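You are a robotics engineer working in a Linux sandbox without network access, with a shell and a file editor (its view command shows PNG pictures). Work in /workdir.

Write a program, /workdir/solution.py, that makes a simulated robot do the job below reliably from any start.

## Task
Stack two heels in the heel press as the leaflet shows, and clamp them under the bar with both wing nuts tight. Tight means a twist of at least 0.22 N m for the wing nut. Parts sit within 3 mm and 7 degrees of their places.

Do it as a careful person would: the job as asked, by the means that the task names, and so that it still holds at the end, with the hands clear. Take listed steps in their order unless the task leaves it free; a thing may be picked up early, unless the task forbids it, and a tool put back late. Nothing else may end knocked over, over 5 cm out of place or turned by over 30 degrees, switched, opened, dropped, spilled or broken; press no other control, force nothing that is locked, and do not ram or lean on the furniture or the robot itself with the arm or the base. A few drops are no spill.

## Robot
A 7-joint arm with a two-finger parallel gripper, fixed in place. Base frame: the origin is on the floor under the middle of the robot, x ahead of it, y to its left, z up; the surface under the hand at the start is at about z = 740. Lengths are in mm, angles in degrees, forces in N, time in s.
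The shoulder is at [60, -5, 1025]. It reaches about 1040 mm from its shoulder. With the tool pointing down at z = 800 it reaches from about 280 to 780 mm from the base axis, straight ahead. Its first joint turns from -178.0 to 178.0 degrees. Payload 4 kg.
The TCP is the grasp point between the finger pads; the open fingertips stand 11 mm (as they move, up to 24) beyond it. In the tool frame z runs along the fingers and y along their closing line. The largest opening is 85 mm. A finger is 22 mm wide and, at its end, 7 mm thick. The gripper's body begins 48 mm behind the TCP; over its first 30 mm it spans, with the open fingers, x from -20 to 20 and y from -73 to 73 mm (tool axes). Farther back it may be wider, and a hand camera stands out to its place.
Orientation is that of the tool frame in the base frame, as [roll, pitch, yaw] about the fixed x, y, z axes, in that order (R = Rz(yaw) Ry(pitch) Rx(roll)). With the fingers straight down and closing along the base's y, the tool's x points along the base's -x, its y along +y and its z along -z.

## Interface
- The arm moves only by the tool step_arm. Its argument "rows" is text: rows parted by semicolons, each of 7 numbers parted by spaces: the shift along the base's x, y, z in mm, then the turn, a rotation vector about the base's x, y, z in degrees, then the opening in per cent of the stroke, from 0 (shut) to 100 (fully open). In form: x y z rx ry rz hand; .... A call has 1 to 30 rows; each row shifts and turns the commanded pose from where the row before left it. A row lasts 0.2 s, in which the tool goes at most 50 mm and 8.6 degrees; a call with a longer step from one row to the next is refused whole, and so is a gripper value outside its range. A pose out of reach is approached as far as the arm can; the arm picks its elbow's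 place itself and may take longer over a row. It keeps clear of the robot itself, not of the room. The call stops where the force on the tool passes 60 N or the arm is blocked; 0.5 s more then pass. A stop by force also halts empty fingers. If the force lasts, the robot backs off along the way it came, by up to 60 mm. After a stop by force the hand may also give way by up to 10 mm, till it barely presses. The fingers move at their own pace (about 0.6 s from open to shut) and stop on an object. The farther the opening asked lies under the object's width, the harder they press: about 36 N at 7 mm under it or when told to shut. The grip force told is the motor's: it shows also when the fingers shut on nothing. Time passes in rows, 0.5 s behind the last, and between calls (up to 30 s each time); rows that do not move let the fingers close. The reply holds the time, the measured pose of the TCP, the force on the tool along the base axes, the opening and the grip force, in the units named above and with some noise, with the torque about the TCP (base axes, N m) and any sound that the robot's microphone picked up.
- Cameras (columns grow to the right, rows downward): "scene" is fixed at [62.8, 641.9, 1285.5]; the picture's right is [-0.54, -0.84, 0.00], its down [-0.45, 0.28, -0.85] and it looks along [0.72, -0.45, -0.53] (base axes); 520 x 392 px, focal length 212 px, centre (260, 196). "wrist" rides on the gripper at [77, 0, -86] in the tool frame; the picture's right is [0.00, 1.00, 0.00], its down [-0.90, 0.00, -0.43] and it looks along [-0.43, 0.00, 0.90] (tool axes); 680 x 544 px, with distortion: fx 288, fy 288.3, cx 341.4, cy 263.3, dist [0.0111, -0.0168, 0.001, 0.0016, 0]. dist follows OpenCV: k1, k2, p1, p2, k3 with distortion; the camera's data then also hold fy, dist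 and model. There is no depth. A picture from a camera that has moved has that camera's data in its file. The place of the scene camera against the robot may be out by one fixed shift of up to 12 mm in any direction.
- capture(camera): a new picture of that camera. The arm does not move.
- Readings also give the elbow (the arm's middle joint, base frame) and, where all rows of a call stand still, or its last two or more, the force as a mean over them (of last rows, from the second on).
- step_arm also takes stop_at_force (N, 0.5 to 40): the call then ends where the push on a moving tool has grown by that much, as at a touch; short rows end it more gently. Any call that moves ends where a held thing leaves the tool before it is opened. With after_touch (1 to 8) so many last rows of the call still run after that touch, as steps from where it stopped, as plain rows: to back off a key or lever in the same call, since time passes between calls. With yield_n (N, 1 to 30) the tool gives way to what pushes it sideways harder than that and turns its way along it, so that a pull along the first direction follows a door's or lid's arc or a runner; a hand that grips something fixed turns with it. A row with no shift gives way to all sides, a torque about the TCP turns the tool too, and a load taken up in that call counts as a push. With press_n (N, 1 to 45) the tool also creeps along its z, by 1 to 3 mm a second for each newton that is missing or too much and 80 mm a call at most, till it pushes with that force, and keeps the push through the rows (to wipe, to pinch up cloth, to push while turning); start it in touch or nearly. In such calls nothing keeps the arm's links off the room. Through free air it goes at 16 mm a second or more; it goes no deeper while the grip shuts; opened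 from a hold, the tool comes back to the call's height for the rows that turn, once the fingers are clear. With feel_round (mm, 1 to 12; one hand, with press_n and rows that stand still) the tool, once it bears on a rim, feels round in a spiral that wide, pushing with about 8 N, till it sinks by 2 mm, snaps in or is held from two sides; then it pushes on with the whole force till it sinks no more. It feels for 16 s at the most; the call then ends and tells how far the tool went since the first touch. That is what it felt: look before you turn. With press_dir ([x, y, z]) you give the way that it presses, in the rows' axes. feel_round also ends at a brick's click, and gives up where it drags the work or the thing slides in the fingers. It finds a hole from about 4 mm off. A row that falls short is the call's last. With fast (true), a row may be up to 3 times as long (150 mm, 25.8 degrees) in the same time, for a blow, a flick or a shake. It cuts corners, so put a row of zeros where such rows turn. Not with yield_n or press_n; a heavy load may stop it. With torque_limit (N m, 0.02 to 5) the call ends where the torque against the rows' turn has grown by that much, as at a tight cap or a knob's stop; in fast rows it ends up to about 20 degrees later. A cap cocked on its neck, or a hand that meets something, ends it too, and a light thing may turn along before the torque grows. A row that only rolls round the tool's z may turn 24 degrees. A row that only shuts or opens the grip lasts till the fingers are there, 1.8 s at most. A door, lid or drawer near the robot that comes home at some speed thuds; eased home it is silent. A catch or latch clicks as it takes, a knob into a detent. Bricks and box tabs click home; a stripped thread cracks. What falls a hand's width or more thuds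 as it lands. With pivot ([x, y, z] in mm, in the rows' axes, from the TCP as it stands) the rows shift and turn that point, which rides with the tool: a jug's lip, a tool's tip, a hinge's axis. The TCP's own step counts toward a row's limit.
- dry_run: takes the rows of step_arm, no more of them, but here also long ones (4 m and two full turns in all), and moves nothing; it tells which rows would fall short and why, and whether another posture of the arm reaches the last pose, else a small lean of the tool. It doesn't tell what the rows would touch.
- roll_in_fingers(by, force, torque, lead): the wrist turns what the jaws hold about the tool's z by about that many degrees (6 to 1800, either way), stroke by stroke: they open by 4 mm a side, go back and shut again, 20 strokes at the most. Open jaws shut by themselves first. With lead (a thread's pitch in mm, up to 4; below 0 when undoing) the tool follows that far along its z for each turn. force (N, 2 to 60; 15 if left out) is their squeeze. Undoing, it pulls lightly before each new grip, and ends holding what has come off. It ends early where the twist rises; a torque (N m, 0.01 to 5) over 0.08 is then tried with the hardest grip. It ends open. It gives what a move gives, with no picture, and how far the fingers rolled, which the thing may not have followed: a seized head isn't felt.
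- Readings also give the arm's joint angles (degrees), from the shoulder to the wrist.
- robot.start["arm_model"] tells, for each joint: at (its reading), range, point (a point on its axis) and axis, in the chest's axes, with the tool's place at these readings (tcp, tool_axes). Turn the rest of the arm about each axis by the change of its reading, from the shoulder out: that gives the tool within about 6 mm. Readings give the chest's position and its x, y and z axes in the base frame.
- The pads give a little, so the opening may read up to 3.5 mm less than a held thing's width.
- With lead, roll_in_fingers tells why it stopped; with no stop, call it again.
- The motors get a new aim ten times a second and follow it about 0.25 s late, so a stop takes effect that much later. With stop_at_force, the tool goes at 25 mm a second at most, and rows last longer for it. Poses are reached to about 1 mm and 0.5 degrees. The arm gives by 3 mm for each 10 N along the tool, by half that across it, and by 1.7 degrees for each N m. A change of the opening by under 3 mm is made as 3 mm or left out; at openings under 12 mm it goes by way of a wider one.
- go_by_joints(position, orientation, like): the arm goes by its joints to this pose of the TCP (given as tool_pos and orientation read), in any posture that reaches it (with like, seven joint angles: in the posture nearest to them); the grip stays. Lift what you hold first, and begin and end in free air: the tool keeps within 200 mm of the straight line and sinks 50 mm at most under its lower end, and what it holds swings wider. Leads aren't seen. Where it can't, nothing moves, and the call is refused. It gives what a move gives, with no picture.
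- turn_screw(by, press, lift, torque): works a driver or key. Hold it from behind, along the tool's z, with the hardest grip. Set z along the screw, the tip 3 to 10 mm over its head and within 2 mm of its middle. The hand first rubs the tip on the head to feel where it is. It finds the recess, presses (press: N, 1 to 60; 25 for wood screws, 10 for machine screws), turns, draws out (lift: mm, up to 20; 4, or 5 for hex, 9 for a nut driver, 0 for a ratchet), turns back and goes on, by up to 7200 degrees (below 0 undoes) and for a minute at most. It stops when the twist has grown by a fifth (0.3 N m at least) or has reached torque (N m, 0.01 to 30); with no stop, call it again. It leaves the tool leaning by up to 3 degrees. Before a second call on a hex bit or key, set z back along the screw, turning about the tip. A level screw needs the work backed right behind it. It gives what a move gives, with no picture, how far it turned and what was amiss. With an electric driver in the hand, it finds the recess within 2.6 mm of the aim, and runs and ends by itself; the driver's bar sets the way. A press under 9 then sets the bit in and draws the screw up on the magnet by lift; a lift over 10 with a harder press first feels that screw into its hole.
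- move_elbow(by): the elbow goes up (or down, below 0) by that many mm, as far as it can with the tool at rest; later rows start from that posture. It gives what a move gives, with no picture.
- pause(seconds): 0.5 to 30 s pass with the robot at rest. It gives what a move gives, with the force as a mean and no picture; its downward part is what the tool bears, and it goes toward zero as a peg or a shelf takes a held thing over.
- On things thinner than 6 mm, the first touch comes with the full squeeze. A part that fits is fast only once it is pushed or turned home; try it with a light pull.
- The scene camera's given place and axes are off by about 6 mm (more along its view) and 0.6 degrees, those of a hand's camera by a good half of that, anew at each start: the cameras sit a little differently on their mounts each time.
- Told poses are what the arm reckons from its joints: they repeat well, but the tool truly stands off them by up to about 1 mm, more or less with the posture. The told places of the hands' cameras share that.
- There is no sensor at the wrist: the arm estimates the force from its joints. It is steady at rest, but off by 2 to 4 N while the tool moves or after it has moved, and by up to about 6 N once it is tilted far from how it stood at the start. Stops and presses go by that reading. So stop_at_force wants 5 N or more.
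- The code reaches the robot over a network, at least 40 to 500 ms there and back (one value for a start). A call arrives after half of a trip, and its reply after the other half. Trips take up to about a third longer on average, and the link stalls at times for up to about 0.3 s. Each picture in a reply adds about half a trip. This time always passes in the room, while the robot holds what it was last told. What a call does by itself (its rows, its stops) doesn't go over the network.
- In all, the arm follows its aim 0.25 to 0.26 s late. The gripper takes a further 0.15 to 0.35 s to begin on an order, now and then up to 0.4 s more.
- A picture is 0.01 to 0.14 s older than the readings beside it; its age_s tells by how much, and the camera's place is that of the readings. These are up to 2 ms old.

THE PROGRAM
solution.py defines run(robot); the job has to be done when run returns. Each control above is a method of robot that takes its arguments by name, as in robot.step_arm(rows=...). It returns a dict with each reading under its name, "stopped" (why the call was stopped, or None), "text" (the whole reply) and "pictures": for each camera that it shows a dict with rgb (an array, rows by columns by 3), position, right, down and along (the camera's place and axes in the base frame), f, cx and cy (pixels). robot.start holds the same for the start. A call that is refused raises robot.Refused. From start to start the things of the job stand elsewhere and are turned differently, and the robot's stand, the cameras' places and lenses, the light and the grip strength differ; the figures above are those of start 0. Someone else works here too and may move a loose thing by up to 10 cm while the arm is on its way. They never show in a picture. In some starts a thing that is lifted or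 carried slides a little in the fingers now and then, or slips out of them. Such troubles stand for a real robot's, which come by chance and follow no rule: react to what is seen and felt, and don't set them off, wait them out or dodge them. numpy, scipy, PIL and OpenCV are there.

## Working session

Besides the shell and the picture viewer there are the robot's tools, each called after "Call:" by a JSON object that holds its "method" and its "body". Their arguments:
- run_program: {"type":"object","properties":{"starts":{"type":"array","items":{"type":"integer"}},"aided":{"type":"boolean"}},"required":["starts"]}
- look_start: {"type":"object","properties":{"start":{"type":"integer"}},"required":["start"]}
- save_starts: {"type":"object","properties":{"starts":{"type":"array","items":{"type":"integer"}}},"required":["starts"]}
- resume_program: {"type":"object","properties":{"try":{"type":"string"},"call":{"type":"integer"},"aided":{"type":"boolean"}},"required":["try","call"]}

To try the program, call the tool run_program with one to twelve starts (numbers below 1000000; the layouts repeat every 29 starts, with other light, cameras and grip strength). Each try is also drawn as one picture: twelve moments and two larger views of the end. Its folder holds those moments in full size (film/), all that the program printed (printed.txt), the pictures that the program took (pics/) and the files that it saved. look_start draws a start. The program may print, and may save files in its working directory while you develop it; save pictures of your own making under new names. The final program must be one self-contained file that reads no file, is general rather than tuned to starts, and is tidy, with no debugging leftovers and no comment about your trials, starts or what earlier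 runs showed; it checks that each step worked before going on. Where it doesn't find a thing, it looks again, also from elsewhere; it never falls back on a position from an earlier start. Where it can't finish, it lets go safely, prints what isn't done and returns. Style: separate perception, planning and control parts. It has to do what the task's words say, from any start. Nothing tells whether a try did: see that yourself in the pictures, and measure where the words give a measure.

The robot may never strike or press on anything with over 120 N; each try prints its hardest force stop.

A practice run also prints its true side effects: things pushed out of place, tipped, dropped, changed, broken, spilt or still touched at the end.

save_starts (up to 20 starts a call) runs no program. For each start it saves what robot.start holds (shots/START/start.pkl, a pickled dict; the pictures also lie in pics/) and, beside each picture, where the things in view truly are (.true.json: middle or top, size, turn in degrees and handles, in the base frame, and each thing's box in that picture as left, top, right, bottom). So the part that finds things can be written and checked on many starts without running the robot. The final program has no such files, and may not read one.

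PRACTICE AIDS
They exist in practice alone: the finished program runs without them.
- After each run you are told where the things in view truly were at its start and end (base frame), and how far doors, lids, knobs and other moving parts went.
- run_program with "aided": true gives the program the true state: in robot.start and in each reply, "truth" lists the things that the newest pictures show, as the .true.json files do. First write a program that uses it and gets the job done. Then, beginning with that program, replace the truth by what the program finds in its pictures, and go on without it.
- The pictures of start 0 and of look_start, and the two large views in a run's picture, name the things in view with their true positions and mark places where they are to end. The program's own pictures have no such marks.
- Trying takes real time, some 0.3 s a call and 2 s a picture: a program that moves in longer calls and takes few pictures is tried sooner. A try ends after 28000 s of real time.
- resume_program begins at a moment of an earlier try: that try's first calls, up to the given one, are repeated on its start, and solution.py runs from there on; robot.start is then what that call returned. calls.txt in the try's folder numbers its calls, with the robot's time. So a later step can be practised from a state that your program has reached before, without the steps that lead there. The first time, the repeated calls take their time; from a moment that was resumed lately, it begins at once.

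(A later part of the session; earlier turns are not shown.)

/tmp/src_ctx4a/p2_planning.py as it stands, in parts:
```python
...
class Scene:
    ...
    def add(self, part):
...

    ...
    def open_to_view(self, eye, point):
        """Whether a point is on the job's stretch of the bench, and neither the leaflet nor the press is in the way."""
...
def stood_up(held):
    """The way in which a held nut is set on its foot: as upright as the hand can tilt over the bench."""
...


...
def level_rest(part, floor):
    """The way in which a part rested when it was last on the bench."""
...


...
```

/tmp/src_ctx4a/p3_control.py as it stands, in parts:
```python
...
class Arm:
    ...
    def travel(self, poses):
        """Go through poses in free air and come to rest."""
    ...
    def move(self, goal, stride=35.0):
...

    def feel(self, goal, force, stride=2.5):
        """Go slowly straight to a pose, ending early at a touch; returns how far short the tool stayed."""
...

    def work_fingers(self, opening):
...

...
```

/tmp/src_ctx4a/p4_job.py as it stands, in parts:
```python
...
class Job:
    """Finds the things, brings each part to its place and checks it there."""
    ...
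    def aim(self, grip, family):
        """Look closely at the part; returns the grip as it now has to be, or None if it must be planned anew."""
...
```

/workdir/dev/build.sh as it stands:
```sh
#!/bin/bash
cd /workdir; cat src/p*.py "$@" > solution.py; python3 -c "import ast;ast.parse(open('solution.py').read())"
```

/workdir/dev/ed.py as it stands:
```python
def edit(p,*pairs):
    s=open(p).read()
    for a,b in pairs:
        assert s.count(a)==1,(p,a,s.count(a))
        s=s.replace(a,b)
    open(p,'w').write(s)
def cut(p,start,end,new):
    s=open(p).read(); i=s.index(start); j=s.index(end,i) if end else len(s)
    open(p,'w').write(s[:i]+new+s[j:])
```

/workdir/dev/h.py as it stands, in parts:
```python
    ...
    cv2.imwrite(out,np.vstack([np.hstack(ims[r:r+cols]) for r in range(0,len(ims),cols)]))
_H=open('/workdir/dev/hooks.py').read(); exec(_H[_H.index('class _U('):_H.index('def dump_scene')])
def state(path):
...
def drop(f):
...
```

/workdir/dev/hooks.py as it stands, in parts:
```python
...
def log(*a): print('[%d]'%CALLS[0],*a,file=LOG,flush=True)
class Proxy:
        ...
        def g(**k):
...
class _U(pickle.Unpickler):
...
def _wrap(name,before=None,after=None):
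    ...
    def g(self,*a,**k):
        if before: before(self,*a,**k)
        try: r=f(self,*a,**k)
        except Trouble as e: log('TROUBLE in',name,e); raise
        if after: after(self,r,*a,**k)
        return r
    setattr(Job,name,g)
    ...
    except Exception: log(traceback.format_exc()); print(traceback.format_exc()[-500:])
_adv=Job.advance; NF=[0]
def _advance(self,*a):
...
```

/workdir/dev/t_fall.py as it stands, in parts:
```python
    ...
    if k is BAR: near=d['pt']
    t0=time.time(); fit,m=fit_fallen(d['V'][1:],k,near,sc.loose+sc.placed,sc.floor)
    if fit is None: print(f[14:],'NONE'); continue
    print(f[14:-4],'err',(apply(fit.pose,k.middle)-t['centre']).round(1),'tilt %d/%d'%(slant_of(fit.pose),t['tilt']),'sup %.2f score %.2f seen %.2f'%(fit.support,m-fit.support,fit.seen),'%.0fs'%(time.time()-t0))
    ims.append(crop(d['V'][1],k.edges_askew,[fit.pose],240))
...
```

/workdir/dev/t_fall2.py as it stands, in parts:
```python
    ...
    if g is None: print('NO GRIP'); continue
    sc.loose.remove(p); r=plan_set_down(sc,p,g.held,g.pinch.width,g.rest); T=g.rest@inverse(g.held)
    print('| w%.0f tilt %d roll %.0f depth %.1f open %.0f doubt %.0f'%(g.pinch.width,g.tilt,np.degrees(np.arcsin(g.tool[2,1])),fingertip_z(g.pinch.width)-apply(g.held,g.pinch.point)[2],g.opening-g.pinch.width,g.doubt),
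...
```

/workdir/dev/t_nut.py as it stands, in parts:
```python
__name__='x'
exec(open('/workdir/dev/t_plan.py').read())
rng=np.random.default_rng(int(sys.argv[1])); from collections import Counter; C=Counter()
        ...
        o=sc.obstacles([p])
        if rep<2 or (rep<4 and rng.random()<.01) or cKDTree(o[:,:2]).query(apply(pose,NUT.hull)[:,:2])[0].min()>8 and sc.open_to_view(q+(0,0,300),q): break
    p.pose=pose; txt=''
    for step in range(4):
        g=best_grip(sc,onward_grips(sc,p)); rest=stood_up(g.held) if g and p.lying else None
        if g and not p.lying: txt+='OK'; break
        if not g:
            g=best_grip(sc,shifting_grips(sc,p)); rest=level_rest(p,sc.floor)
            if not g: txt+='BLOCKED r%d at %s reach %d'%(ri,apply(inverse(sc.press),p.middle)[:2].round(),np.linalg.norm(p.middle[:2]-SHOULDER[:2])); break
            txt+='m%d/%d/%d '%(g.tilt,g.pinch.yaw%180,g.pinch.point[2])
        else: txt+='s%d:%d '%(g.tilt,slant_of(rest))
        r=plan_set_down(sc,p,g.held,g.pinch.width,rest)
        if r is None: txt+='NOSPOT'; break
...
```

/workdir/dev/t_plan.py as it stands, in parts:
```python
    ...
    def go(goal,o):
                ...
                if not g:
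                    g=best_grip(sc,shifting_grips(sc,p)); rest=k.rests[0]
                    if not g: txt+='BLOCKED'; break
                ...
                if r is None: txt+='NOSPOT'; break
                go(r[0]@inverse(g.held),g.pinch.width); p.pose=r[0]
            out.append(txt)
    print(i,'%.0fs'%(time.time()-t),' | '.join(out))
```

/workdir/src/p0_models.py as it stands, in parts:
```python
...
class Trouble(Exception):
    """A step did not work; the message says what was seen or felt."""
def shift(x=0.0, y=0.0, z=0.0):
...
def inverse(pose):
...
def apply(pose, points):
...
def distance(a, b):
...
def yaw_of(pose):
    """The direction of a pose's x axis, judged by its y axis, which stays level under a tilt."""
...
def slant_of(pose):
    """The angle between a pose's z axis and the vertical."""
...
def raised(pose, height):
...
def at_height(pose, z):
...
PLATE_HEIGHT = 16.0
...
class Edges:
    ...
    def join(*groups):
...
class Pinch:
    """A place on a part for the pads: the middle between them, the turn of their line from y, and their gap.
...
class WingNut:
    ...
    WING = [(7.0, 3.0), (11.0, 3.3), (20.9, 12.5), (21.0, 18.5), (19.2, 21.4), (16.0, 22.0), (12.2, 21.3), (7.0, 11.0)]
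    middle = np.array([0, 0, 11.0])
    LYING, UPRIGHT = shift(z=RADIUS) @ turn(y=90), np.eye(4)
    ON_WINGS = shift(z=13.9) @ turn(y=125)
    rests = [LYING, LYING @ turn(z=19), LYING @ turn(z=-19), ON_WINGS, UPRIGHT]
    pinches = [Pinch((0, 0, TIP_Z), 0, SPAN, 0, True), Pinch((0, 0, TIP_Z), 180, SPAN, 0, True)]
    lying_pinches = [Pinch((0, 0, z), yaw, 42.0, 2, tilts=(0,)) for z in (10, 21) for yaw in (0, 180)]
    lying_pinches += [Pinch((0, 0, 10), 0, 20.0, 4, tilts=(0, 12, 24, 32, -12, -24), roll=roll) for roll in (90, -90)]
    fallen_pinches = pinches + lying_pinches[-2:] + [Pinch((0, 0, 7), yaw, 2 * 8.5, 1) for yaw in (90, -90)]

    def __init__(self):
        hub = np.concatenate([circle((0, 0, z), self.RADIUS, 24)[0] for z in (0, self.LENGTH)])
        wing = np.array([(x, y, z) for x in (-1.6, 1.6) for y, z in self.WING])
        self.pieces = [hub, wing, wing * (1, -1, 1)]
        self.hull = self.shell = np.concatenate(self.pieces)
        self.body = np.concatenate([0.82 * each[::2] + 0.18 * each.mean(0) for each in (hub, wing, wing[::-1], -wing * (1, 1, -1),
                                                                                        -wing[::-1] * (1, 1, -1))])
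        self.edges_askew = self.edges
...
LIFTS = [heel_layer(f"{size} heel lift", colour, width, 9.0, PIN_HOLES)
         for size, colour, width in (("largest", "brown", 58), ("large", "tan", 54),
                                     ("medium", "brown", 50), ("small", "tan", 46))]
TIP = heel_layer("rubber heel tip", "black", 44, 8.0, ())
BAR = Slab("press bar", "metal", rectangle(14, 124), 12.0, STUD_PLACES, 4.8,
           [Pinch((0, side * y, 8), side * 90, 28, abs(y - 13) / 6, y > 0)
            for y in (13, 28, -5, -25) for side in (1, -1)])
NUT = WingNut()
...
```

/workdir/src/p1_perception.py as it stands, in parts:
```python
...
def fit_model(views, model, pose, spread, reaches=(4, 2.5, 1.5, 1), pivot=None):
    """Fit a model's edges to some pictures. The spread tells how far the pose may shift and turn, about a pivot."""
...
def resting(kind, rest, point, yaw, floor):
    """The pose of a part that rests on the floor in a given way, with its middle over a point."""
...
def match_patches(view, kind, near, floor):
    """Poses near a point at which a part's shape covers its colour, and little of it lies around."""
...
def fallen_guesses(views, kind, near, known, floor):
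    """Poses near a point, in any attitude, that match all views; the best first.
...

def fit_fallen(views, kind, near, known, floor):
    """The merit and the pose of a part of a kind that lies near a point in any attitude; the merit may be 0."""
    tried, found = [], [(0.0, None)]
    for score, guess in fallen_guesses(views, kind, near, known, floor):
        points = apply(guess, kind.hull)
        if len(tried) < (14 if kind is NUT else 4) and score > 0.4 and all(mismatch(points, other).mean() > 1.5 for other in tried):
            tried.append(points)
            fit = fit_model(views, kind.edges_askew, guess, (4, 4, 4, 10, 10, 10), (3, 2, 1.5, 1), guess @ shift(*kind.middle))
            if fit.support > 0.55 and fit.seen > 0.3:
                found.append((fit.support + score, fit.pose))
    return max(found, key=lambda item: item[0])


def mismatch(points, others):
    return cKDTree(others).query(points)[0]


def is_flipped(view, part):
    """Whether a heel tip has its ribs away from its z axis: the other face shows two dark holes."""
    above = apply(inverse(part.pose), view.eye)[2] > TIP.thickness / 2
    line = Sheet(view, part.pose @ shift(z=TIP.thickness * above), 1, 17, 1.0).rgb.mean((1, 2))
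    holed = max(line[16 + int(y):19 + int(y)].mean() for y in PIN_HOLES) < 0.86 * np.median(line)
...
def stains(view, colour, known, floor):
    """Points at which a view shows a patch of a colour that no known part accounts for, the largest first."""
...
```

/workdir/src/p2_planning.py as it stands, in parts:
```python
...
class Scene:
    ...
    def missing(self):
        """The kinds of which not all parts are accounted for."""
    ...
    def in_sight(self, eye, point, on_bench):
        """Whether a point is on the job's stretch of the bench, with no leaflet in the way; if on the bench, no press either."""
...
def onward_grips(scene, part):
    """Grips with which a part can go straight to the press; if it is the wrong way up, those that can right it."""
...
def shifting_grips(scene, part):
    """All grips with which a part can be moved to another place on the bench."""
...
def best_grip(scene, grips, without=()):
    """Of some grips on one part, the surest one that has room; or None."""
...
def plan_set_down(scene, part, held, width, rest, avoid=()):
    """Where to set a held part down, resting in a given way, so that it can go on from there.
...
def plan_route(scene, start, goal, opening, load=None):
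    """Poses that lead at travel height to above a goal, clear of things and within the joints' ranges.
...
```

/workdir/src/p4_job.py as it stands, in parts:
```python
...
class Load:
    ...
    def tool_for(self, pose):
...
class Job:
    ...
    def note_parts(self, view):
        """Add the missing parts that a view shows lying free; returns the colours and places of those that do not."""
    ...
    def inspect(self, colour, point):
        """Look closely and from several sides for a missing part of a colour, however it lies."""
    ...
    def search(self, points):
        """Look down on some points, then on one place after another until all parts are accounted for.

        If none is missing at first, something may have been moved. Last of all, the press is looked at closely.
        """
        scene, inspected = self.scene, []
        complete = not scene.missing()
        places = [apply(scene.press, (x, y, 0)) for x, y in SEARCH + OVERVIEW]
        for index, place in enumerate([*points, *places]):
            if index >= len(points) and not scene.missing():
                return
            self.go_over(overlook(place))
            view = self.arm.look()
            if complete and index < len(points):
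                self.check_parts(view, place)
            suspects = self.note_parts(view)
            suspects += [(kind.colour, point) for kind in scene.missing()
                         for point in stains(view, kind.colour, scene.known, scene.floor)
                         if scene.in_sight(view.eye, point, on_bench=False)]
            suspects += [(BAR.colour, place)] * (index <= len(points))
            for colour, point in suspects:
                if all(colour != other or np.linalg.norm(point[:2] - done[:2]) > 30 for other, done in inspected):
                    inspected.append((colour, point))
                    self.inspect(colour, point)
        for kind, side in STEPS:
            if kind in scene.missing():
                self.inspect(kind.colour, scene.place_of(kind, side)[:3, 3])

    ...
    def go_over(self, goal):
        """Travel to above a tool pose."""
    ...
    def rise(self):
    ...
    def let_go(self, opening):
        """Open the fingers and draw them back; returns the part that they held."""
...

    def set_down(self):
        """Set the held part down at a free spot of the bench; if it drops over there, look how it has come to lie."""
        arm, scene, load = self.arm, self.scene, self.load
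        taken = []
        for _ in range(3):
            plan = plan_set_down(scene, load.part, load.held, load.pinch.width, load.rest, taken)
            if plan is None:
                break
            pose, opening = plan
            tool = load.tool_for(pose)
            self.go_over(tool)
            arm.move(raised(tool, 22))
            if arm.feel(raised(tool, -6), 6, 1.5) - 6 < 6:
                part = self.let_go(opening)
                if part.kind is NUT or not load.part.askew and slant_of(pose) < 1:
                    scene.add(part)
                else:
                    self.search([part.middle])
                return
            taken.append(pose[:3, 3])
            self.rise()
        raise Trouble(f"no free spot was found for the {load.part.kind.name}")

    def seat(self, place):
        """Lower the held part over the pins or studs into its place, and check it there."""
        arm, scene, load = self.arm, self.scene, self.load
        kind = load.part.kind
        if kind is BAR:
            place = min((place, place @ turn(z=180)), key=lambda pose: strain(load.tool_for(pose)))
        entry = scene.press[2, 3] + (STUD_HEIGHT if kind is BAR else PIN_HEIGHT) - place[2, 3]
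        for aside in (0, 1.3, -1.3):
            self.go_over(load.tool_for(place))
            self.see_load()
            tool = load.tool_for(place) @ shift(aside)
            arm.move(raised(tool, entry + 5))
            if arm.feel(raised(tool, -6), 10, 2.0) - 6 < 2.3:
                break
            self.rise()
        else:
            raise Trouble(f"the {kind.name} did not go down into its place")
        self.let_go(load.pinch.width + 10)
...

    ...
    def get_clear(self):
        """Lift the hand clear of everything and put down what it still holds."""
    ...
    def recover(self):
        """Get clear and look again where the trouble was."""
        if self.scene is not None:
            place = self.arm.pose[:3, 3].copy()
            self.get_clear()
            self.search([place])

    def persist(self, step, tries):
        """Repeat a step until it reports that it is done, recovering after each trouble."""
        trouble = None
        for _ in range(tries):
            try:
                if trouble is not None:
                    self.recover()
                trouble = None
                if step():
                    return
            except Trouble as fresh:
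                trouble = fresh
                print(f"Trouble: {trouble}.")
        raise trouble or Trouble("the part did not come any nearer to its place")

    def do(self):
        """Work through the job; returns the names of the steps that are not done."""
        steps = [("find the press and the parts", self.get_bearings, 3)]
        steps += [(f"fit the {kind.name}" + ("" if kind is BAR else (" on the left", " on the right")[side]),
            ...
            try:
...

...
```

```bash
cd /workdir; python3 - <<'E'
exec(open('dev/ed.py').read())
edit('src/p0_models.py',
("""    fallen_pinches = pinches + lying_pinches[-2:] + [Pinch((0, 0, 7), yaw, 2 * 8.5, 1) for yaw in (90, -90)]
""","""    fallen_pinches = pinches + lying_pinches[-2:] + [Pinch((0, 0, 7), yaw, 17.0, 1) for yaw in (90, -90)]
    fallen_pinches += [Pinch((0, y, 15), yaw, 3.2, 8) for y in (20, -20) for yaw in (90, -90)]
"""))
cut('src/p1_perception.py','def fit_fallen','def mismatch','''def fit_fallen(views, kind, near, known, floor):
    """The merit and the pose of a part of a kind that lies near a point in any attitude; the merit may be 0.

    Colour tells little of a nut's attitude, so its plain rests on the bench and on the press's plate are tried first.
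    """
    guesses, tried, found = fallen_guesses(views, kind, near, known, floor), [], [(0.0, None)]
    if kind is NUT:
        rests = [guess for view in views[:2] for z in (0, PLATE_HEIGHT) for guess in match_patches(view, NUT, near, floor + z)
                 if np.linalg.norm(guess[1][:2, 3] - near[:2]) < 40]
        guesses = [(guesses[0][0], pose) for _, pose in sorted(rests, key=lambda guess: -guess[0])[:8]] + guesses
    for score, guess in guesses:
        points = apply(guess, kind.hull)
        if len(tried) < (16 if kind is NUT else 4) and score > 0.4 and all(mismatch(points, other).mean() > 1.5 for other in tried):
            tried.append(points)
            fit = fit_model(views, kind.edges_askew, guess, (4, 4, 4, 10, 10, 10), (3, 2, 1.5, 1), guess @ shift(*kind.middle))
            if fit.support > 0.55 and fit.seen > 0.3:
                found.append((fit.support + score, fit.pose))
    return max(found, key=lambda item: item[0])


''')
edit('src/p4_job.py',
("""            suspects = self.note_parts(view)
            suspects += [(kind.colour, point) for kind in scene.missing()
                         for point in stains(view, kind.colour, scene.known, scene.floor)
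                         if scene.in_sight(view.eye, point, on_bench=False)]
            suspects += [(BAR.colour, place)] * (index <= len(points))
            for colour, point in suspects:
                if all(colour != other or np.linalg.norm(point[:2] - done[:2]) > 30 for other, done in inspected):
                    inspected.append((colour, point))
                    self.inspect(colour, point)
""","""            suspects = self.note_parts(view)
            for kind in scene.missing():
                marks = [point for point in stains(view, kind.colour, scene.known, scene.floor)
                         if scene.in_sight(view.eye, point, on_bench=False)]
                marks.sort(key=lambda point: np.linalg.norm(point[:2] - place[:2]))
                suspects += [(kind.colour, point) for point in ([place] if kind is BAR else marks[:2])]
            for colour, point in suspects:
                if all(colour != other or np.linalg.norm(point[:2] - done[:2]) > 30 for other, done in inspected):
                    inspected.append((colour, point))
                    self.inspect(colour, point)
"""))
cut('src/p4_job.py','    def set_down(self):','    def seat(self','''    def lower_load(self, pose):
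        """Bring the held part down on the bench; returns whether it met nothing on the way."""
        tool = self.load.tool_for(pose)
        self.go_over(tool)
        self.arm.move(raised(tool, 22))
        return self.arm.feel(raised(tool, -6), 6, 1.5) < 12

    def set_down(self):
        """Set the held part down at a free spot of the bench; if it drops over there, look how it has come to lie.

        Where there is no such spot, it goes back to where it came from.
        """
        scene, load, taken = self.scene, self.load, []
        for _ in range(3):
            plan = plan_set_down(scene, load.part, load.held, load.pinch.width, load.rest, taken)
            if plan is None:
                break
            pose, opening = plan
            if self.lower_load(pose):
                part = self.let_go(opening)
                if not load.part.askew and (part.kind is NUT or slant_of(pose) < 1):
                    scene.add(part)
                else:
                    self.search([part.middle])
                return
            taken.append(pose[:3, 3])
            self.rise()
        self.lower_load(load.part.pose)
        self.let_go(load.pinch.width + 6)
        raise Trouble(f"no free spot was found for the {load.part.kind.name}")

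''')
cut('src/p4_job.py','    def persist(self','    def do(self','''    def persist(self, step, tries):
        """Repeat a step until it reports that it is done, recovering after each trouble that does not just keep coming."""
        troubles = []
        for _ in range(tries):
            try:
                if troubles:
                    self.recover()
                if step():
                    return
                troubles.clear()
            except (Trouble, ValueError, cv2.error) as trouble:
                print(f"Trouble: {trouble}.")
                troubles.append(str(trouble))
                if troubles[-4:] == troubles[-1:] * 4:
                    break
        raise Trouble("the step could not be done")

''')
E
python3 dev/t_fall2.py runs/027 | grep brass
```

```text
13/drop_brass stains [629, 0] err 1.3 askew  slant 1 | w42 tilt 0 roll 1 depth 9.0 open 14 doubt 1 -> lean 0 tool 0/0 spot 3s
14/drop_brass stains [5] err 0.2   slant 90 | w20 tilt 24 roll 0 depth 4.6 open 5 doubt 7 -> lean 90 tool 24/0 spot 1s
18/drop_brass stains [1] err 1.2 askew  slant 1 | w3 tilt 0 roll -1 depth 9.0 open 14 doubt 9 -> lean 1 tool 0/0 spot 3s
```

```bash
cd /workdir; python3 - <<'E'
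exec(open('dev/ed.py').read())
edit('src/p4_job.py',
("""                suspects += [(kind.colour, point) for point in ([place] if kind is BAR else marks[:2])]
""","""                suspects += [(kind.colour, point) for point in ([place] if kind is BAR and index <= len(points) else marks[:2])]
"""),
("""            if index >= len(points) and not scene.missing():
                return
""","""            if not scene.missing() and (index or not points):
                return
"""),
("if complete and index < len(points):","if complete:"),
("""        \"\"\"Look down on some points, then on one place after another until all parts are accounted for.
""","""        \"\"\"Look down on a first point, then on further ones and all over the bench until all parts are accounted for.
"""),
("""            place = self.arm.pose[:3, 3].copy()
            self.get_clear()
            self.search([place])
""","""            places = [self.arm.pose[:3, 3].copy()] + ([] if self.load is None else [self.load.part.middle])
            self.get_clear()
            self.search(places)
"""))
E
cat > dev/t_false.py <<'E'
exec(open('/workdir/dev/h.py').read())
fs=sorted(glob.glob('runs/027_*/drop_*.pkl'))[int(sys.argv[1])::2]
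_ff=fit_model
for f in fs:
    d=drop(f); sc=d['scene']; T=[t for tr in d['truth'] if tr for t in (tr['things'] if isinstance(tr,dict) else tr)]
    out=[]
    for k in (LIFTS[2],LIFTS[3],TIP,NUT,BAR):
        if k.colour==d['kind'].colour: continue
        m,pose=fit_fallen(d['V'][1:],k,d['pt'],sc.known,sc.floor)
        if pose is not None:
            c=apply(pose,k.middle); t=min(T,key=lambda t:np.linalg.norm(t['centre']-c))
            out.append('%s m%.2f sl%d @%s near %s %.0f'%(k.colour,m,slant_of(pose),apply(inverse(sc.press),c).round(),t['name'],np.linalg.norm(t['centre']-c)))
    print(f[14:-4],' | '.join(out),flush=True)
E
(python3 dev/t_false.py 0 > /tmp/f0 &  python3 dev/t_false.py 1 > /tmp/f1; wait; cat /tmp/f0 /tmp/f1)
```

```text
13/drop_black metal m1.22 sl75 @[58. -2. 11.] near largest heel lift 66
13/drop_brown 
13/drop_tan brown m1.58 sl18 @[-81. -76.  -4.] near medium heel lift 1
14/drop_brass 
15/drop_black metal m1.26 sl100 @[58. -8. 18.] near rubber heel tip 57
13/drop_brass tan m1.76 sl0 @[-51. -39.   5.] near small heel lift 1
13/drop_metal 
14/drop_black 
14/drop_tan 
15/drop_metal 
16/drop_brass 
16/drop_metal 
17/drop_black 
17/drop_tan 
18/drop_brown 
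18/drop_tan metal m1.43 sl111 @[ 144. -118.   50.] near heel leaflet 144Traceback (most recent call last):
  File "/workdir/dev/t_false.py", line 11, in <module>
    c=apply(pose,k.middle); t=min(T,key=lambda t:np.linalg.norm(t['centre']-c))
                              ~~~^^^^^^^^^^^^^^^^^^^^^^^^^^^^^^^^^^^^^^^^^^^^^^
ValueError: min() iterable argument is empty
```

```bash
cd /workdir; sed -i 's/fit,m=fit_fallen/m,pose=fit_fallen/; s/if fit is None/if pose is None/' dev/t_fall.py; python3 - <<'E'
s=open('/workdir/dev/t_fall.py').read()
i=s.index("    print(f[14:-4],'err'")
s=s[:i]+"""    fit=fit_model(d['V'][1:],k.edges_askew,pose,(1,1,1,1,1,1),(1,))
    print(f[14:-4],'err',(apply(pose,k.middle)-t['centre']).round(1),'tilt %d/%d'%(slant_of(pose),t['tilt']),'merit %.2f sup %.2f seen %.2f'%(m,fit.support,fit.seen),'%.0fs'%(time.time()-t0))
"""
open('/workdir/dev/t_fall.py','w').write(s)
E
sed -i 's/t=min(T,key=lambda t:np.linalg.norm(t\[.centre.\]-c))/t=min(T,key=lambda t:np.linalg.norm(t["centre"]-c),default=dict(name="?",centre=c*0))/' dev/t_false.py
(python3 dev/t_fall.py runs/027 > /tmp/f0 &  python3 dev/t_false.py 0 > /tmp/f1; wait; cat /tmp/f0; tail -n +6 /tmp/f1)
```

```text
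13/drop_black err [-0.3  1.   0.1] tilt 3/0 merit 1.72 sup 0.84 seen 0.77 2s
13/drop_brass err [-1.   0.7 -0.5] tilt 0/0 merit 1.60 sup 0.76 seen 0.56 4s
13/drop_brown err [-0.8  1.   0.4] tilt 17/18 merit 1.69 sup 0.88 seen 1.00 2s
13/drop_metal err [ 0.2  1.6 -1.2] tilt 2/0 merit 1.71 sup 0.74 seen 0.88 4s
13/drop_tan err [-0.8  0.9  0.5] tilt 1/0 merit 1.79 sup 0.88 seen 1.00 2s
14/drop_black err [ 0.4 -0.2 -0.4] tilt 19/161 merit 1.93 sup 0.97 seen 1.00 2s
14/drop_brass err [-0.3  0.1  0.4] tilt 91/90 merit 1.62 sup 0.90 seen 0.55 4s
14/drop_tan err [ 0.2 -0.   0.6] tilt 0/0 merit 1.71 sup 0.84 seen 0.81 2s
15/drop_black err [-1.2 -0.5  0.3] tilt 5/0 merit 1.87 sup 0.95 seen 0.50 2s
15/drop_metal err [-0.3 -0.2 -1.2] tilt 0/180 merit 1.79 sup 0.83 seen 0.70 4s
16/drop_brown err [0.3 0.8 0.7] tilt 1/0 merit 1.65 sup 0.84 seen 1.00 2s
17/drop_black err [ 1.5 -0.6  0.2] tilt 2/0 merit 1.63 sup 0.71 seen 1.00 2s
17/drop_metal err [2.7 0.1 0. ] tilt 51/50 merit 1.67 sup 0.84 seen 0.73 4s
17/drop_tan err [ 0.5 -1.5  1.8] tilt 89/90 merit 1.39 sup 0.85 seen 0.99 2s
18/drop_brass err [-0.4  0.5 -1. ] tilt 0/0 merit 1.69 sup 0.88 seen 1.00 4s
18/drop_brown err [-0.2  0.8 -0.3] tilt 1/180 merit 1.76 sup 0.93 seen 1.00 2s
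18/drop_metal err [-4.5  1.3  0.2] tilt 76/87 merit 1.54 sup 0.64 seen 0.83 4s
18/drop_tan err [-0.4  0.6 -0.1] tilt 1/0 merit 1.81 sup 0.91 seen 0.95 2s
16/drop_black metal m1.23 sl78 @[59. -6. 11.] near ? 996
16/drop_brown metal m1.17 sl74 @[55. -1. 22.] near largest heel lift 67
16/drop_tan 
17/drop_metal 
18/drop_brass brown m1.51 sl1 @[ -33. -112.    4.] near medium heel lift 1
18/drop_metal 
```

```bash
cd /workdir; python3 - <<'E'
exec(open('dev/ed.py').read())
edit('src/p1_perception.py',
("            if fit.support > 0.55 and fit.seen > 0.3:\n                found.append","            if fit.support > 0.55 and fit.seen > 0.3 and fit.support + score > (1.47 if kind is BAR else 1.27):\n                found.append"))
edit('dev/t_plan.py',
("g=best_grip(sc,onward_grips(sc,p)); rest=stood_up(g.held) if g and p.lying else None","g=best_grip(sc,onward_grips(sc,p))"),
("g=best_grip(sc,shifting_grips(sc,p)); rest=k.rests[0]","g=best_grip(sc,shifting_grips(sc,p))"),
("                r=plan_set_down(sc,p,g.held,g.pinch.width,rest)","                rest=g.rest; r=plan_set_down(sc,p,g.held,g.pinch.width,rest)"),
("go(r[0]@inverse(g.held),g.pinch.width); p.pose=r[0]","go(r[0]@inverse(g.held),g.pinch.width); p.pose=r[0]\n                if slant_of(p.pose)<40: p.pose=resting(k,np.eye(4),p.middle,yaw_of(p.pose),sc.floor)"))
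edit('dev/t_nut.py',
("; rest=stood_up(g.held) if g and p.lying else None",""),("; rest=level_rest(p,sc.floor)",""),
("sc.open_to_view(q+(0,0,300),q)","sc.in_sight(q+(0,0,300),q,True)"),
("slant_of(rest))","slant_of(g.rest))"),("g.pinch.width,rest)","g.pinch.width,g.rest)"))
E
ls /tmp/cal.pkl; (python3 dev/t_plan.py > /tmp/f0 2>&1 & python3 dev/t_nut.py 1 14 > /tmp/f1 2>&1; wait; cat /tmp/f0 /tmp/f1)
```

```text
/tmp/cal.pkl
1 2s largest:s25/14:0 D0/14!NOROOM | largest:D0/14!NOROOM | large:D0/14!NOROOM | large:D0/14!NOROOM | medium:s15/14:0 D0/14!NOROOM | medium:D0/14!NOROOM | small:D0/14!NOROOM | small:D10/14!NOROOM | rubber:D0/14!NOROOM | rubber:D0/14!NOROOM | press:D0/14 | wing:s0/5:90 s-20/14:8 D0/14 | wing:s20/14:25 D0/14
2 3s largest:D0/14!NOROOM | largest:D0/14!NOROOM | large:s15/14:0 D0/14!NOROOM | large:D0/14!NOROOM | medium:D0/14!NOROOM | medium:D0/14!NOROOM | small:D0/14!NOROOM | small:D0/14!NOROOM | rubber:D0/14!NOROOM | rubber:D0/14!NOROOM | press:D0/5 | wing:s24/14:90 s-20/14:8 D0/14 | wing:s15/14:90 s-10/14:18 D0/14
3 1s largest:D10/14!NOROOM | largest:D0/14!NOROOM | large:D0/14!NOROOM | large:D0/14!NOROOM | medium:D0/14!NOROOM | medium:D0/14!NOROOM | small:D0/14!NOROOM | small:D0/14!NOROOM | rubber:D0/14!NOROOM | rubber:D0/14!NOROOM | press:D0/9 | wing:s-20/14:8 D0/14 | wing:s-20/14:8 D0/14
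5 2s largest:D0/14!NOROOM | largest:D0/14!NOROOM | large:D0/9!NOROOM | large:D10/14!NOROOM | medium:D0/14!NOROOM | medium:s15/14:0 D0/14!NOROOM | small:D0/14!NOROOM | small:s35/14:0 D0/14!NOROOM | rubber:D0/14!NOROOM | rubber:D0/14!NOROOM | press:D0/14 | wing:s-20/14:8 D0/14 | wing:s25/14:90 s-20/14:7 D0/14
6 1s largest:D0/14!NOROOM | largest:D0/14!NOROOM | large:D10/14!NOROOM | large:s25/14:0 D0/14!NOROOM | medium:D0/14!NOROOM | medium:D0/14!NOROOM | small:D0/14!NOROOM | small:D0/14!NOROOM | rubber:D10/14!NOROOM | rubber:s15/14:0 D0/14!NOROOM | press:D0/14 | wing:s-20/14:8 D0/14 | wing:s0/14:28 D0/14
8 1s largest:D0/14!NOROOM | largest:D0/14!NOROOM | large:D0/14!NOROOM | large:D0/14!NOROOM | medium:D0/14!NOROOM | medium:D0/14!NOROOM | small:D0/14!NOROOM | small:s0/14:0 D0/14!NOROOM | rubber:D0/14!NOROOM | rubber:D0/14!NOROOM | press:D0/14 | wing:s-20/14:8 D0/14 | wing:s-10/14:18 D0/14
10 1s largest:D10/14!NOROOM | largest:D10/14 | large:s35/14:0 D0/14!NOROOM | large:D0/14!NOROOM | medium:D0/14!NOROOM | medium:D0/14!NOROOM | small:D0/14!NOROOM | small:D0/9!NOROOM | rubber:D0/14!NOROOM | rubber:D0/14!NOROOM | press:D0/14 | wing:s-20/14:8 D0/14 | wing:s0/14:28 D0/14
13 1s largest:D0/14!NOROOM | largest:s15/14:0 D0/14!NOROOM | large:D0/14!NOROOM | large:D0/14!NOROOM | medium:D10/14!NOROOM | medium:s45/14:0 D0/14!NOROOM | small:D0/14!NOROOM | small:D0/14!NOROOM | rubber:D0/14!NOROOM | rubber:D0/14!NOROOM | press:D0/14 | wing:s-20/14:8 D0/14 | wing:s-20/14:8 D0/14
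('moved', 'm0/0/10 s-20:7 OK') 1
('moved', 'm0/0/10 s-20:8 OK') 1
('moved', 'm0/0/10 s-30:33 OK') 2
('moved', 'm0/0/15 s-20:8 OK') 1
('moved', 'm0/0/15 s-30:33 OK') 3
('moved', 'm0/0/21 s55:26 OK') 1
('moved', 'm12/0/10 s-20:8 OK') 3
('moved', 'm12/0/10 s-30:33 OK') 1
('moved', 'm15/0/15 s-10:18 OK') 1
('moved', 'm15/0/15 s-20:8 OK') 1
('moved', 'm15/0/15 s-30:33 OK') 1
('moved', 'm24/0/10 s-20:8 OK') 2
('moved', 's-10:17 OK') 3
('moved', 's-10:18 OK') 11
('moved', 's-20:7 OK') 3
('moved', 's-20:8 OK') 17
('moved', 's-30:33 OK') 6
('moved', 's0:28 OK') 7
('moved', 's20:25 OK') 2
('moved', 's20:26 OK') 6
('moved', 's28:17 OK') 2
('moved', 's35:10 OK') 5
('orig', 'm0/0/10 s-20:8 OK') 1
('orig', 'm15/0/15 s-10:18 OK') 1
('orig', 'm24/0/10 s-20:8 OK') 1
('orig', 'm25/0/15 s-20:7 OK') 1
('orig', 's-10:18 OK') 1
('orig', 's-20:8 OK') 8
('orig', 's0:28 OK') 2
('orig', 's28:18 OK') 1
('turned', 'BLOCKED r0 at [  69. -105.] reach 614') 1
('turned', 'm0/0/10 s-10:18 OK') 1
('turned', 'm0/0/10 s-20:7 OK') 1
('turned', 's-20:7 OK') 1
('turned', 's-20:8 OK') 5
('turned', 's0:27 OK') 1
('turned', 's0:28 OK') 2
('turned', 's20:26 OK') 2
('turned', 's28:18 OK') 1
('turned', 's35:11 OK') 1
```

```bash
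cd /workdir; grep -h "take wing" runs/026_*/log.txt | awk '{for(i=1;i<=NF;i++) if($i=="tilt") printf "%s ",$(i+1)}'; echo
cat > dev/exp_slip.py <<'E'

# deliberate drops while carrying
_go=Job.go_over; RNG=[None]; DROPS=[0]; PD={'brown':.13,'tan':.13,'black':.35,'metal':.35,'brass':.25}
def _go_over(self,goal):
    if RNG[0] is None: RNG[0]=np.random.default_rng(int(abs(self.scene.press[0,3]*1000+self.scene.press[1,3]*77)))
    load,arm=self.load,self.arm
    if load is not None and DROPS[0]<4 and distance(arm.aim,at_height(goal,arm.aim[2,3]))>60 and RNG[0].random()<PD[load.part.kind.colour]:
        route=plan_route(self.scene,arm.aim,goal,arm.opening,apply(load.held,load.part.kind.hull))
        if route:
            n=max(1,int(len(route)*RNG[0].uniform(.15,1.05))); DROPS[0]+=1
            arm.travel(route[:n]); a=arm.asked
            log('DEV DROP',load.part.kind.name,apply(inverse(self.scene.press),arm.pose[:3,3]).round())
            arm.work_fingers(min(85,load.pinch.width+12)); arm.work_fingers(a)
            arm.travel(route[n-1:n+3]); raise Trouble('dev drop')
    return _go(self,goal)
Job.go_over=_go_over
E
python3 - <<'E'
exec(open('/workdir/dev/ed.py').read())
s=open('/workdir/dev/hooks.py').read()
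s=s[:s.index('_adv=Job.advance')]
s=s.replace("""        except Trouble as e: log('TROUBLE in',name,e); raise
""","""        except Trouble as e: log('TROUBLE in',name,e); raise
        except Exception: log('BUG',traceback.format_exc()); raise
""")
open('/workdir/dev/hooks.py','w').write(s)
E
dev/build.sh dev/hooks.py dev/exp_slip.py
```

```text
0 0 -20 0 0 0 0 0 -30 0 0 -20 0 0 0 -20 0 -10 0 -10 0 -10 0 -10 0 0 0 -20 0 
```

Call:
{"method": "run_program", "body": {"starts": [13,14,15,16]}}

```text
start 13: the program ran to its end; ended at 1181 s after 565 calls; force stops 0; side effects: hl nut1 is still touched; picture: runs/028_start13/film.png
truly, at the start (base frame, mm): largest heel lift middle [674.0, 155.0, 744.0], turned -84.0 degrees; large heel lift middle [587.0, -407.0, 744.0], turned -83.0 degrees; medium heel lift middle [858.0, 276.0, 744.0], turned -25.0 degrees; small heel lift middle [643.0, -305.0, 744.0], turned -141.0 degrees; rubber heel tip middle [573.0, 90.0, 744.0], turned 158.0 degrees; largest heel lift middle [732.0, -348.0, 744.0], turned -57.0 degrees; large heel lift middle [525.0, 278.0, 744.0], turned 148.0 degrees; medium heel lift middle [767.0, -191.0, 744.0], turned 177.0 degrees; small heel lift middle [567.0, 185.0, 744.0], turned 40.0 degrees; rubber heel tip middle [490.0, -227.0, 744.0], turned 10.0 degrees; press bar middle [564.0, -212.0, 746.0], turned 95.0 degrees; wing nut middle [608.0, 319.0, 748.0], turned -20.0 degrees; wing nut middle [483.0, -315.0, 748.0], turned -179.0 degrees
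truly, at the end (base frame, mm): largest heel lift middle [687.0, -4.0, 760.0], turned -90.0 degrees; large heel lift middle [685.0, -3.0, 769.0], turned -90.0 degrees; medium heel lift middle [683.0, -4.0, 778.0], turned -90.0 degrees; rubber heel tip middle [679.0, -4.0, 796.0], turned -90.0 degrees; largest heel lift middle [687.0, -96.0, 760.0], turned -90.0 degrees; large heel lift middle [685.0, -96.0, 769.0], turned -90.0 degrees; medium heel lift middle [683.0, -96.0, 778.0], turned -90.0 degrees; small heel lift middle [681.0, -4.0, 787.0], turned -90.0 degrees; rubber heel tip middle [680.0, -96.0, 796.0], turned -90.0 degrees; press bar middle [680.0, -50.0, 805.0], turned -90.0 degrees; wing nut middle [608.0, 319.0, 748.0], turned -20.0 degrees; wing nut middle [16.0, -104.0, 148.0], turned -9.0 degrees; heel leaflet middle [956.0, -153.0, 873.0], turned -86.0 degrees
Trouble: dev drop.
Trouble: the fingers did not shut on the medium heel lift as they should.
Trouble: the rubber heel tip was not made out in the fingers.
Trouble: the press bar has slid toward the fingertips.
Trouble: dev drop.
Trouble: no clear way was found for the hand.
Trouble: no clear way was found for the hand.
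Trouble: no clear way was found for the hand.
Trouble: no clear way was found for the hand.
Not done: fit the wing nut on the left; fit the wing nut on the right; tighten the wing nuts.

start 14: the program ran to its end; ended at 1096 s after 487 calls; force stops 0; side effects: none; picture: runs/028_start14/film.png
truly, at the start (base frame, mm): largest heel lift middle [700.0, 269.0, 744.0], turned 121.0 degrees; large heel lift middle [512.0, -393.0, 744.0], turned 9.0 degrees; medium heel lift middle [669.0, 93.0, 744.0], turned 126.0 degrees; small heel lift middle [680.0, -127.0, 744.0], turned -114.0 degrees; rubber heel tip middle [417.0, 265.0, 744.0], turned 98.0 degrees; largest heel lift middle [535.0, -286.0, 744.0], turned -106.0 degrees; large heel lift middle [590.0, 257.0, 744.0], turned -86.0 degrees; medium heel lift middle [402.0, -291.0, 744.0], turned -7.0 degrees; small heel lift middle [425.0, 374.0, 744.0], turned 64.0 degrees; rubber heel tip middle [631.0, -228.0, 744.0], turned -125.0 degrees; press bar middle [463.0, 87.0, 746.0], turned -93.0 degrees; wing nut middle [453.0, -81.0, 748.0], turned -101.0 degrees; wing nut middle [683.0, -32.0, 748.0], turned -119.0 degrees
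truly, at the end (base frame, mm): largest heel lift middle [587.0, 46.0, 760.0], turned -90.0 degrees; large heel lift middle [585.0, -46.0, 769.0], turned -90.0 degrees; medium heel lift middle [583.0, -46.0, 778.0], turned -90.0 degrees; small heel lift middle [580.0, 46.0, 787.0], turned -90.0 degrees; rubber heel tip middle [579.0, -46.0, 795.0], turned -90.0 degrees; largest heel lift middle [587.0, -47.0, 760.0], turned -90.0 degrees; large heel lift middle [585.0, 46.0, 769.0], turned -90.0 degrees; medium heel lift middle [583.0, 46.0, 778.0], turned -90.0 degrees; small heel lift middle [580.0, -46.0, 787.0], turned -90.0 degrees; rubber heel tip middle [579.0, 46.0, 795.0], turned -90.0 degrees; press bar middle [579.0, 0.0, 805.0], turned 90.0 degrees; wing nut middle [580.0, -108.0, 822.0], turned -168.0 degrees; wing nut middle [580.0, 108.0, 822.0], turned -170.0 degrees; heel leaflet middle [849.0, -70.0, 873.0], turned -83.0 degrees
Trouble: the press bar has slid toward the fingertips.
Trouble: dev drop.
Both heels are stacked and clamped, and both wing nuts are tight.

start 15: the program ran to its end; ended at 1084 s after 449 calls; force stops 0; side effects: none; picture: runs/028_start15/film.png
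truly, at the start (base frame, mm): largest heel lift middle [495.0, 321.0, 744.0], turned 166.0 degrees; large heel lift middle [512.0, -324.0, 744.0], turned 101.0 degrees; medium heel lift middle [780.0, 282.0, 744.0], turned 136.0 degrees; small heel lift middle [677.0, -318.0, 744.0], turned -6.0 degrees; rubber heel tip middle [540.0, 158.0, 744.0], turned -140.0 degrees; largest heel lift middle [680.0, -237.0, 744.0], turned -70.0 degrees; large heel lift middle [687.0, 136.0, 744.0], turned 166.0 degrees; medium heel lift middle [501.0, -208.0, 744.0], turned -145.0 degrees; small heel lift middle [679.0, 266.0, 744.0], turned -134.0 degrees; rubber heel tip middle [436.0, -107.0, 744.0], turned -90.0 degrees; press bar middle [493.0, -23.0, 746.0], turned -92.0 degrees; wing nut middle [726.0, 16.0, 748.0], turned -137.0 degrees; wing nut middle [740.0, -116.0, 748.0], turned 30.0 degrees
truly, at the end (base frame, mm): largest heel lift middle [636.0, -96.0, 760.0], turned -90.0 degrees; large heel lift middle [635.0, -96.0, 769.0], turned -90.0 degrees; medium heel lift middle [632.0, -96.0, 778.0], turned -90.0 degrees; small heel lift middle [631.0, -96.0, 787.0], turned -90.0 degrees; rubber heel tip middle [629.0, -4.0, 796.0], turned -90.0 degrees; largest heel lift middle [637.0, -5.0, 760.0], turned -90.0 degrees; large heel lift middle [634.0, -4.0, 769.0], turned -90.0 degrees; medium heel lift middle [633.0, -4.0, 778.0], turned -90.0 degrees; small heel lift middle [630.0, -4.0, 787.0], turned -90.0 degrees; rubber heel tip middle [629.0, -96.0, 796.0], turned -90.0 degrees; press bar middle [630.0, -50.0, 805.0], turned -90.0 degrees; wing nut middle [630.0, 58.0, 828.0], turned -34.0 degrees; wing nut middle [673.0, -116.0, 764.0], turned 54.0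 degrees; heel leaflet middle [904.0, -105.0, 873.0], turned -82.0 degrees
Trouble: dev drop.
Trouble: the arm did not get through (stopped in row 13: the held thing left the tool; the commanded pose is now the measured one).
Trouble: the arm did not get through (stopped in row 23: the held thing left the tool; the commanded pose is now the measured one).
Trouble: the wrist did not get round (stopped in row 3: the held thing left the tool; the commanded pose is now the measured one).
Trouble: dev drop.
Trouble: the fingers have no room at the wing nut.
Trouble: the fingers have no room at the wing nut.
Trouble: the fingers have no room at the wing nut.
Trouble: the fingers have no room at the wing nut.
Not done: fit the wing nut on the right; tighten the wing nuts.

start 16: the program ran to its end; ended at 935 s after 402 calls; force stops 0; side effects: none; picture: runs/028_start16/film.png
truly, at the start (base frame, mm): largest heel lift middle [578.0, 223.0, 744.0], turned -143.0 degrees; large heel lift middle [397.0, -222.0, 744.0], turned -141.0 degrees; medium heel lift middle [673.0, 224.0, 744.0], turned 103.0 degrees; small heel lift middle [762.0, -355.0, 744.0], turned 125.0 degrees; rubber heel tip middle [547.0, 305.0, 744.0], turned 95.0 degrees; largest heel lift middle [634.0, -276.0, 744.0], turned -58.0 degrees; large heel lift middle [434.0, 189.0, 744.0], turned -1.0 degrees; medium heel lift middle [420.0, -343.0, 744.0], turned -167.0 degrees; small heel lift middle [755.0, 317.0, 744.0], turned -118.0 degrees; rubber heel tip middle [556.0, -395.0, 744.0], turned 41.0 degrees; press bar middle [415.0, -30.0, 746.0], turned -89.0 degrees; wing nut middle [688.0, 71.0, 748.0], turned -65.0 degrees; wing nut middle [499.0, 107.0, 748.0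], turned 36.0 degrees; heel leaflet middle [840.0, -16.0, 873.0], turned -87.0 degrees
truly, at the end (base frame, mm): largest heel lift middle [587.0, 46.0, 760.0], turned -90.0 degrees; large heel lift middle [585.0, -46.0, 769.0], turned -90.0 degrees; medium heel lift middle [583.0, 46.0, 778.0], turned -90.0 degrees; small heel lift middle [581.0, -46.0, 787.0], turned -90.0 degrees; rubber heel tip middle [569.0, 98.0, 782.0], turned -57.0 degrees; largest heel lift middle [587.0, -47.0, 760.0], turned -90.0 degrees; large heel lift middle [585.0, 46.0, 769.0], turned -90.0 degrees; medium heel lift middle [583.0, -46.0, 778.0], turned -90.0 degrees; small heel lift middle [580.0, 46.0, 787.0], turned -90.0 degrees; rubber heel tip middle [556.0, -395.0, 744.0], turned 41.0 degrees; press bar middle [415.0, -30.0, 746.0], turned -89.0 degrees; wing nut middle [726.0, 76.0, 747.0], turned -57.0 degrees; wing nut middle [538.0, 221.0, 748.0], turned 118.0 degrees; heel leaflet middle [840.0, -16.0, 873.0], turned -87.0 degrees
Trouble: dev drop.
Trouble: the fingers met something beside the medium heel lift.
Trouble: dev drop.
Trouble: dev drop.
Trouble: dev drop.
Not done: fit the rubber heel tip on the left; fit the rubber heel tip on the right; fit the press bar; fit the wing nut on the left; fit the wing nut on the right; tighten the wing nuts.
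```

```bash
cd /workdir
f(){ grep -n "$2" runs/$1/log.txt | cut -c1-120; }; f 028_start13 'DEV\|TROUBLE in adv\|BUG'; echo; f 028_start15 'DEV\|TROUBLE in adv\|BUG'; echo;  f 028_start16 'DEV\|TROUBLE in adv\|BUG'; echo; f 028_start14 'DEV\|TROUBLE in adv\|BUG'
```

```text
8:[31] DEV DROP largest heel lift [ -2. 204. 108.]
10:[34] TROUBLE in advance dev drop
58:[119] TROUBLE in advance the fingers did not shut on the medium heel lift as they should
120:[236] TROUBLE in advance the rubber heel tip was not made out in the fingers
140:[268] TROUBLE in advance the press bar has slid toward the fingertips
160:[301] DEV DROP wing nut [-174. -210.  108.]
163:[304] TROUBLE in advance dev drop

86:[186] DEV DROP rubber heel tip [-62. -50. 109.]
87:[189] TROUBLE in advance dev drop
107:[223] TROUBLE in advance the arm did not get through (stopped in row 13: the held thing left the tool; the commanded
127:[258] TROUBLE in advance the arm did not get through (stopped in row 23: the held thing left the tool; the commanded
183:[372] TROUBLE in advance the wrist did not get round (stopped in row 3: the held thing left the tool; the commanded 
210:[427] DEV DROP wing nut [  58. -101.  108.]
212:[430] TROUBLE in advance dev drop
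218:[434] TROUBLE in advance the fingers have no room at the wing nut
223:[438] TROUBLE in advance the fingers have no room at the wing nut
228:[442] TROUBLE in advance the fingers have no room at the wing nut
233:[446] TROUBLE in advance the fingers have no room at the wing nut

16:[47] DEV DROP largest heel lift [  59. -275.  108.]
18:[50] TROUBLE in advance dev drop
60:[123] TROUBLE in advance the fingers met something beside the medium heel lift
78:[152] DEV DROP small heel lift [ 62. 235. 108.]
81:[155] TROUBLE in advance dev drop
113:[213] DEV DROP rubber heel tip [ -3.  88. 108.]
114:[216] TROUBLE in advance dev drop
132:[251] DEV DROP wing nut [ 91.  40. 108.]
134:[254] TROUBLE in advance dev drop

94:[203] TROUBLE in advance the press bar has slid toward the fingertips
130:[271] DEV DROP wing nut [-108. -106.  108.]
133:[274] TROUBLE in advance dev drop
```

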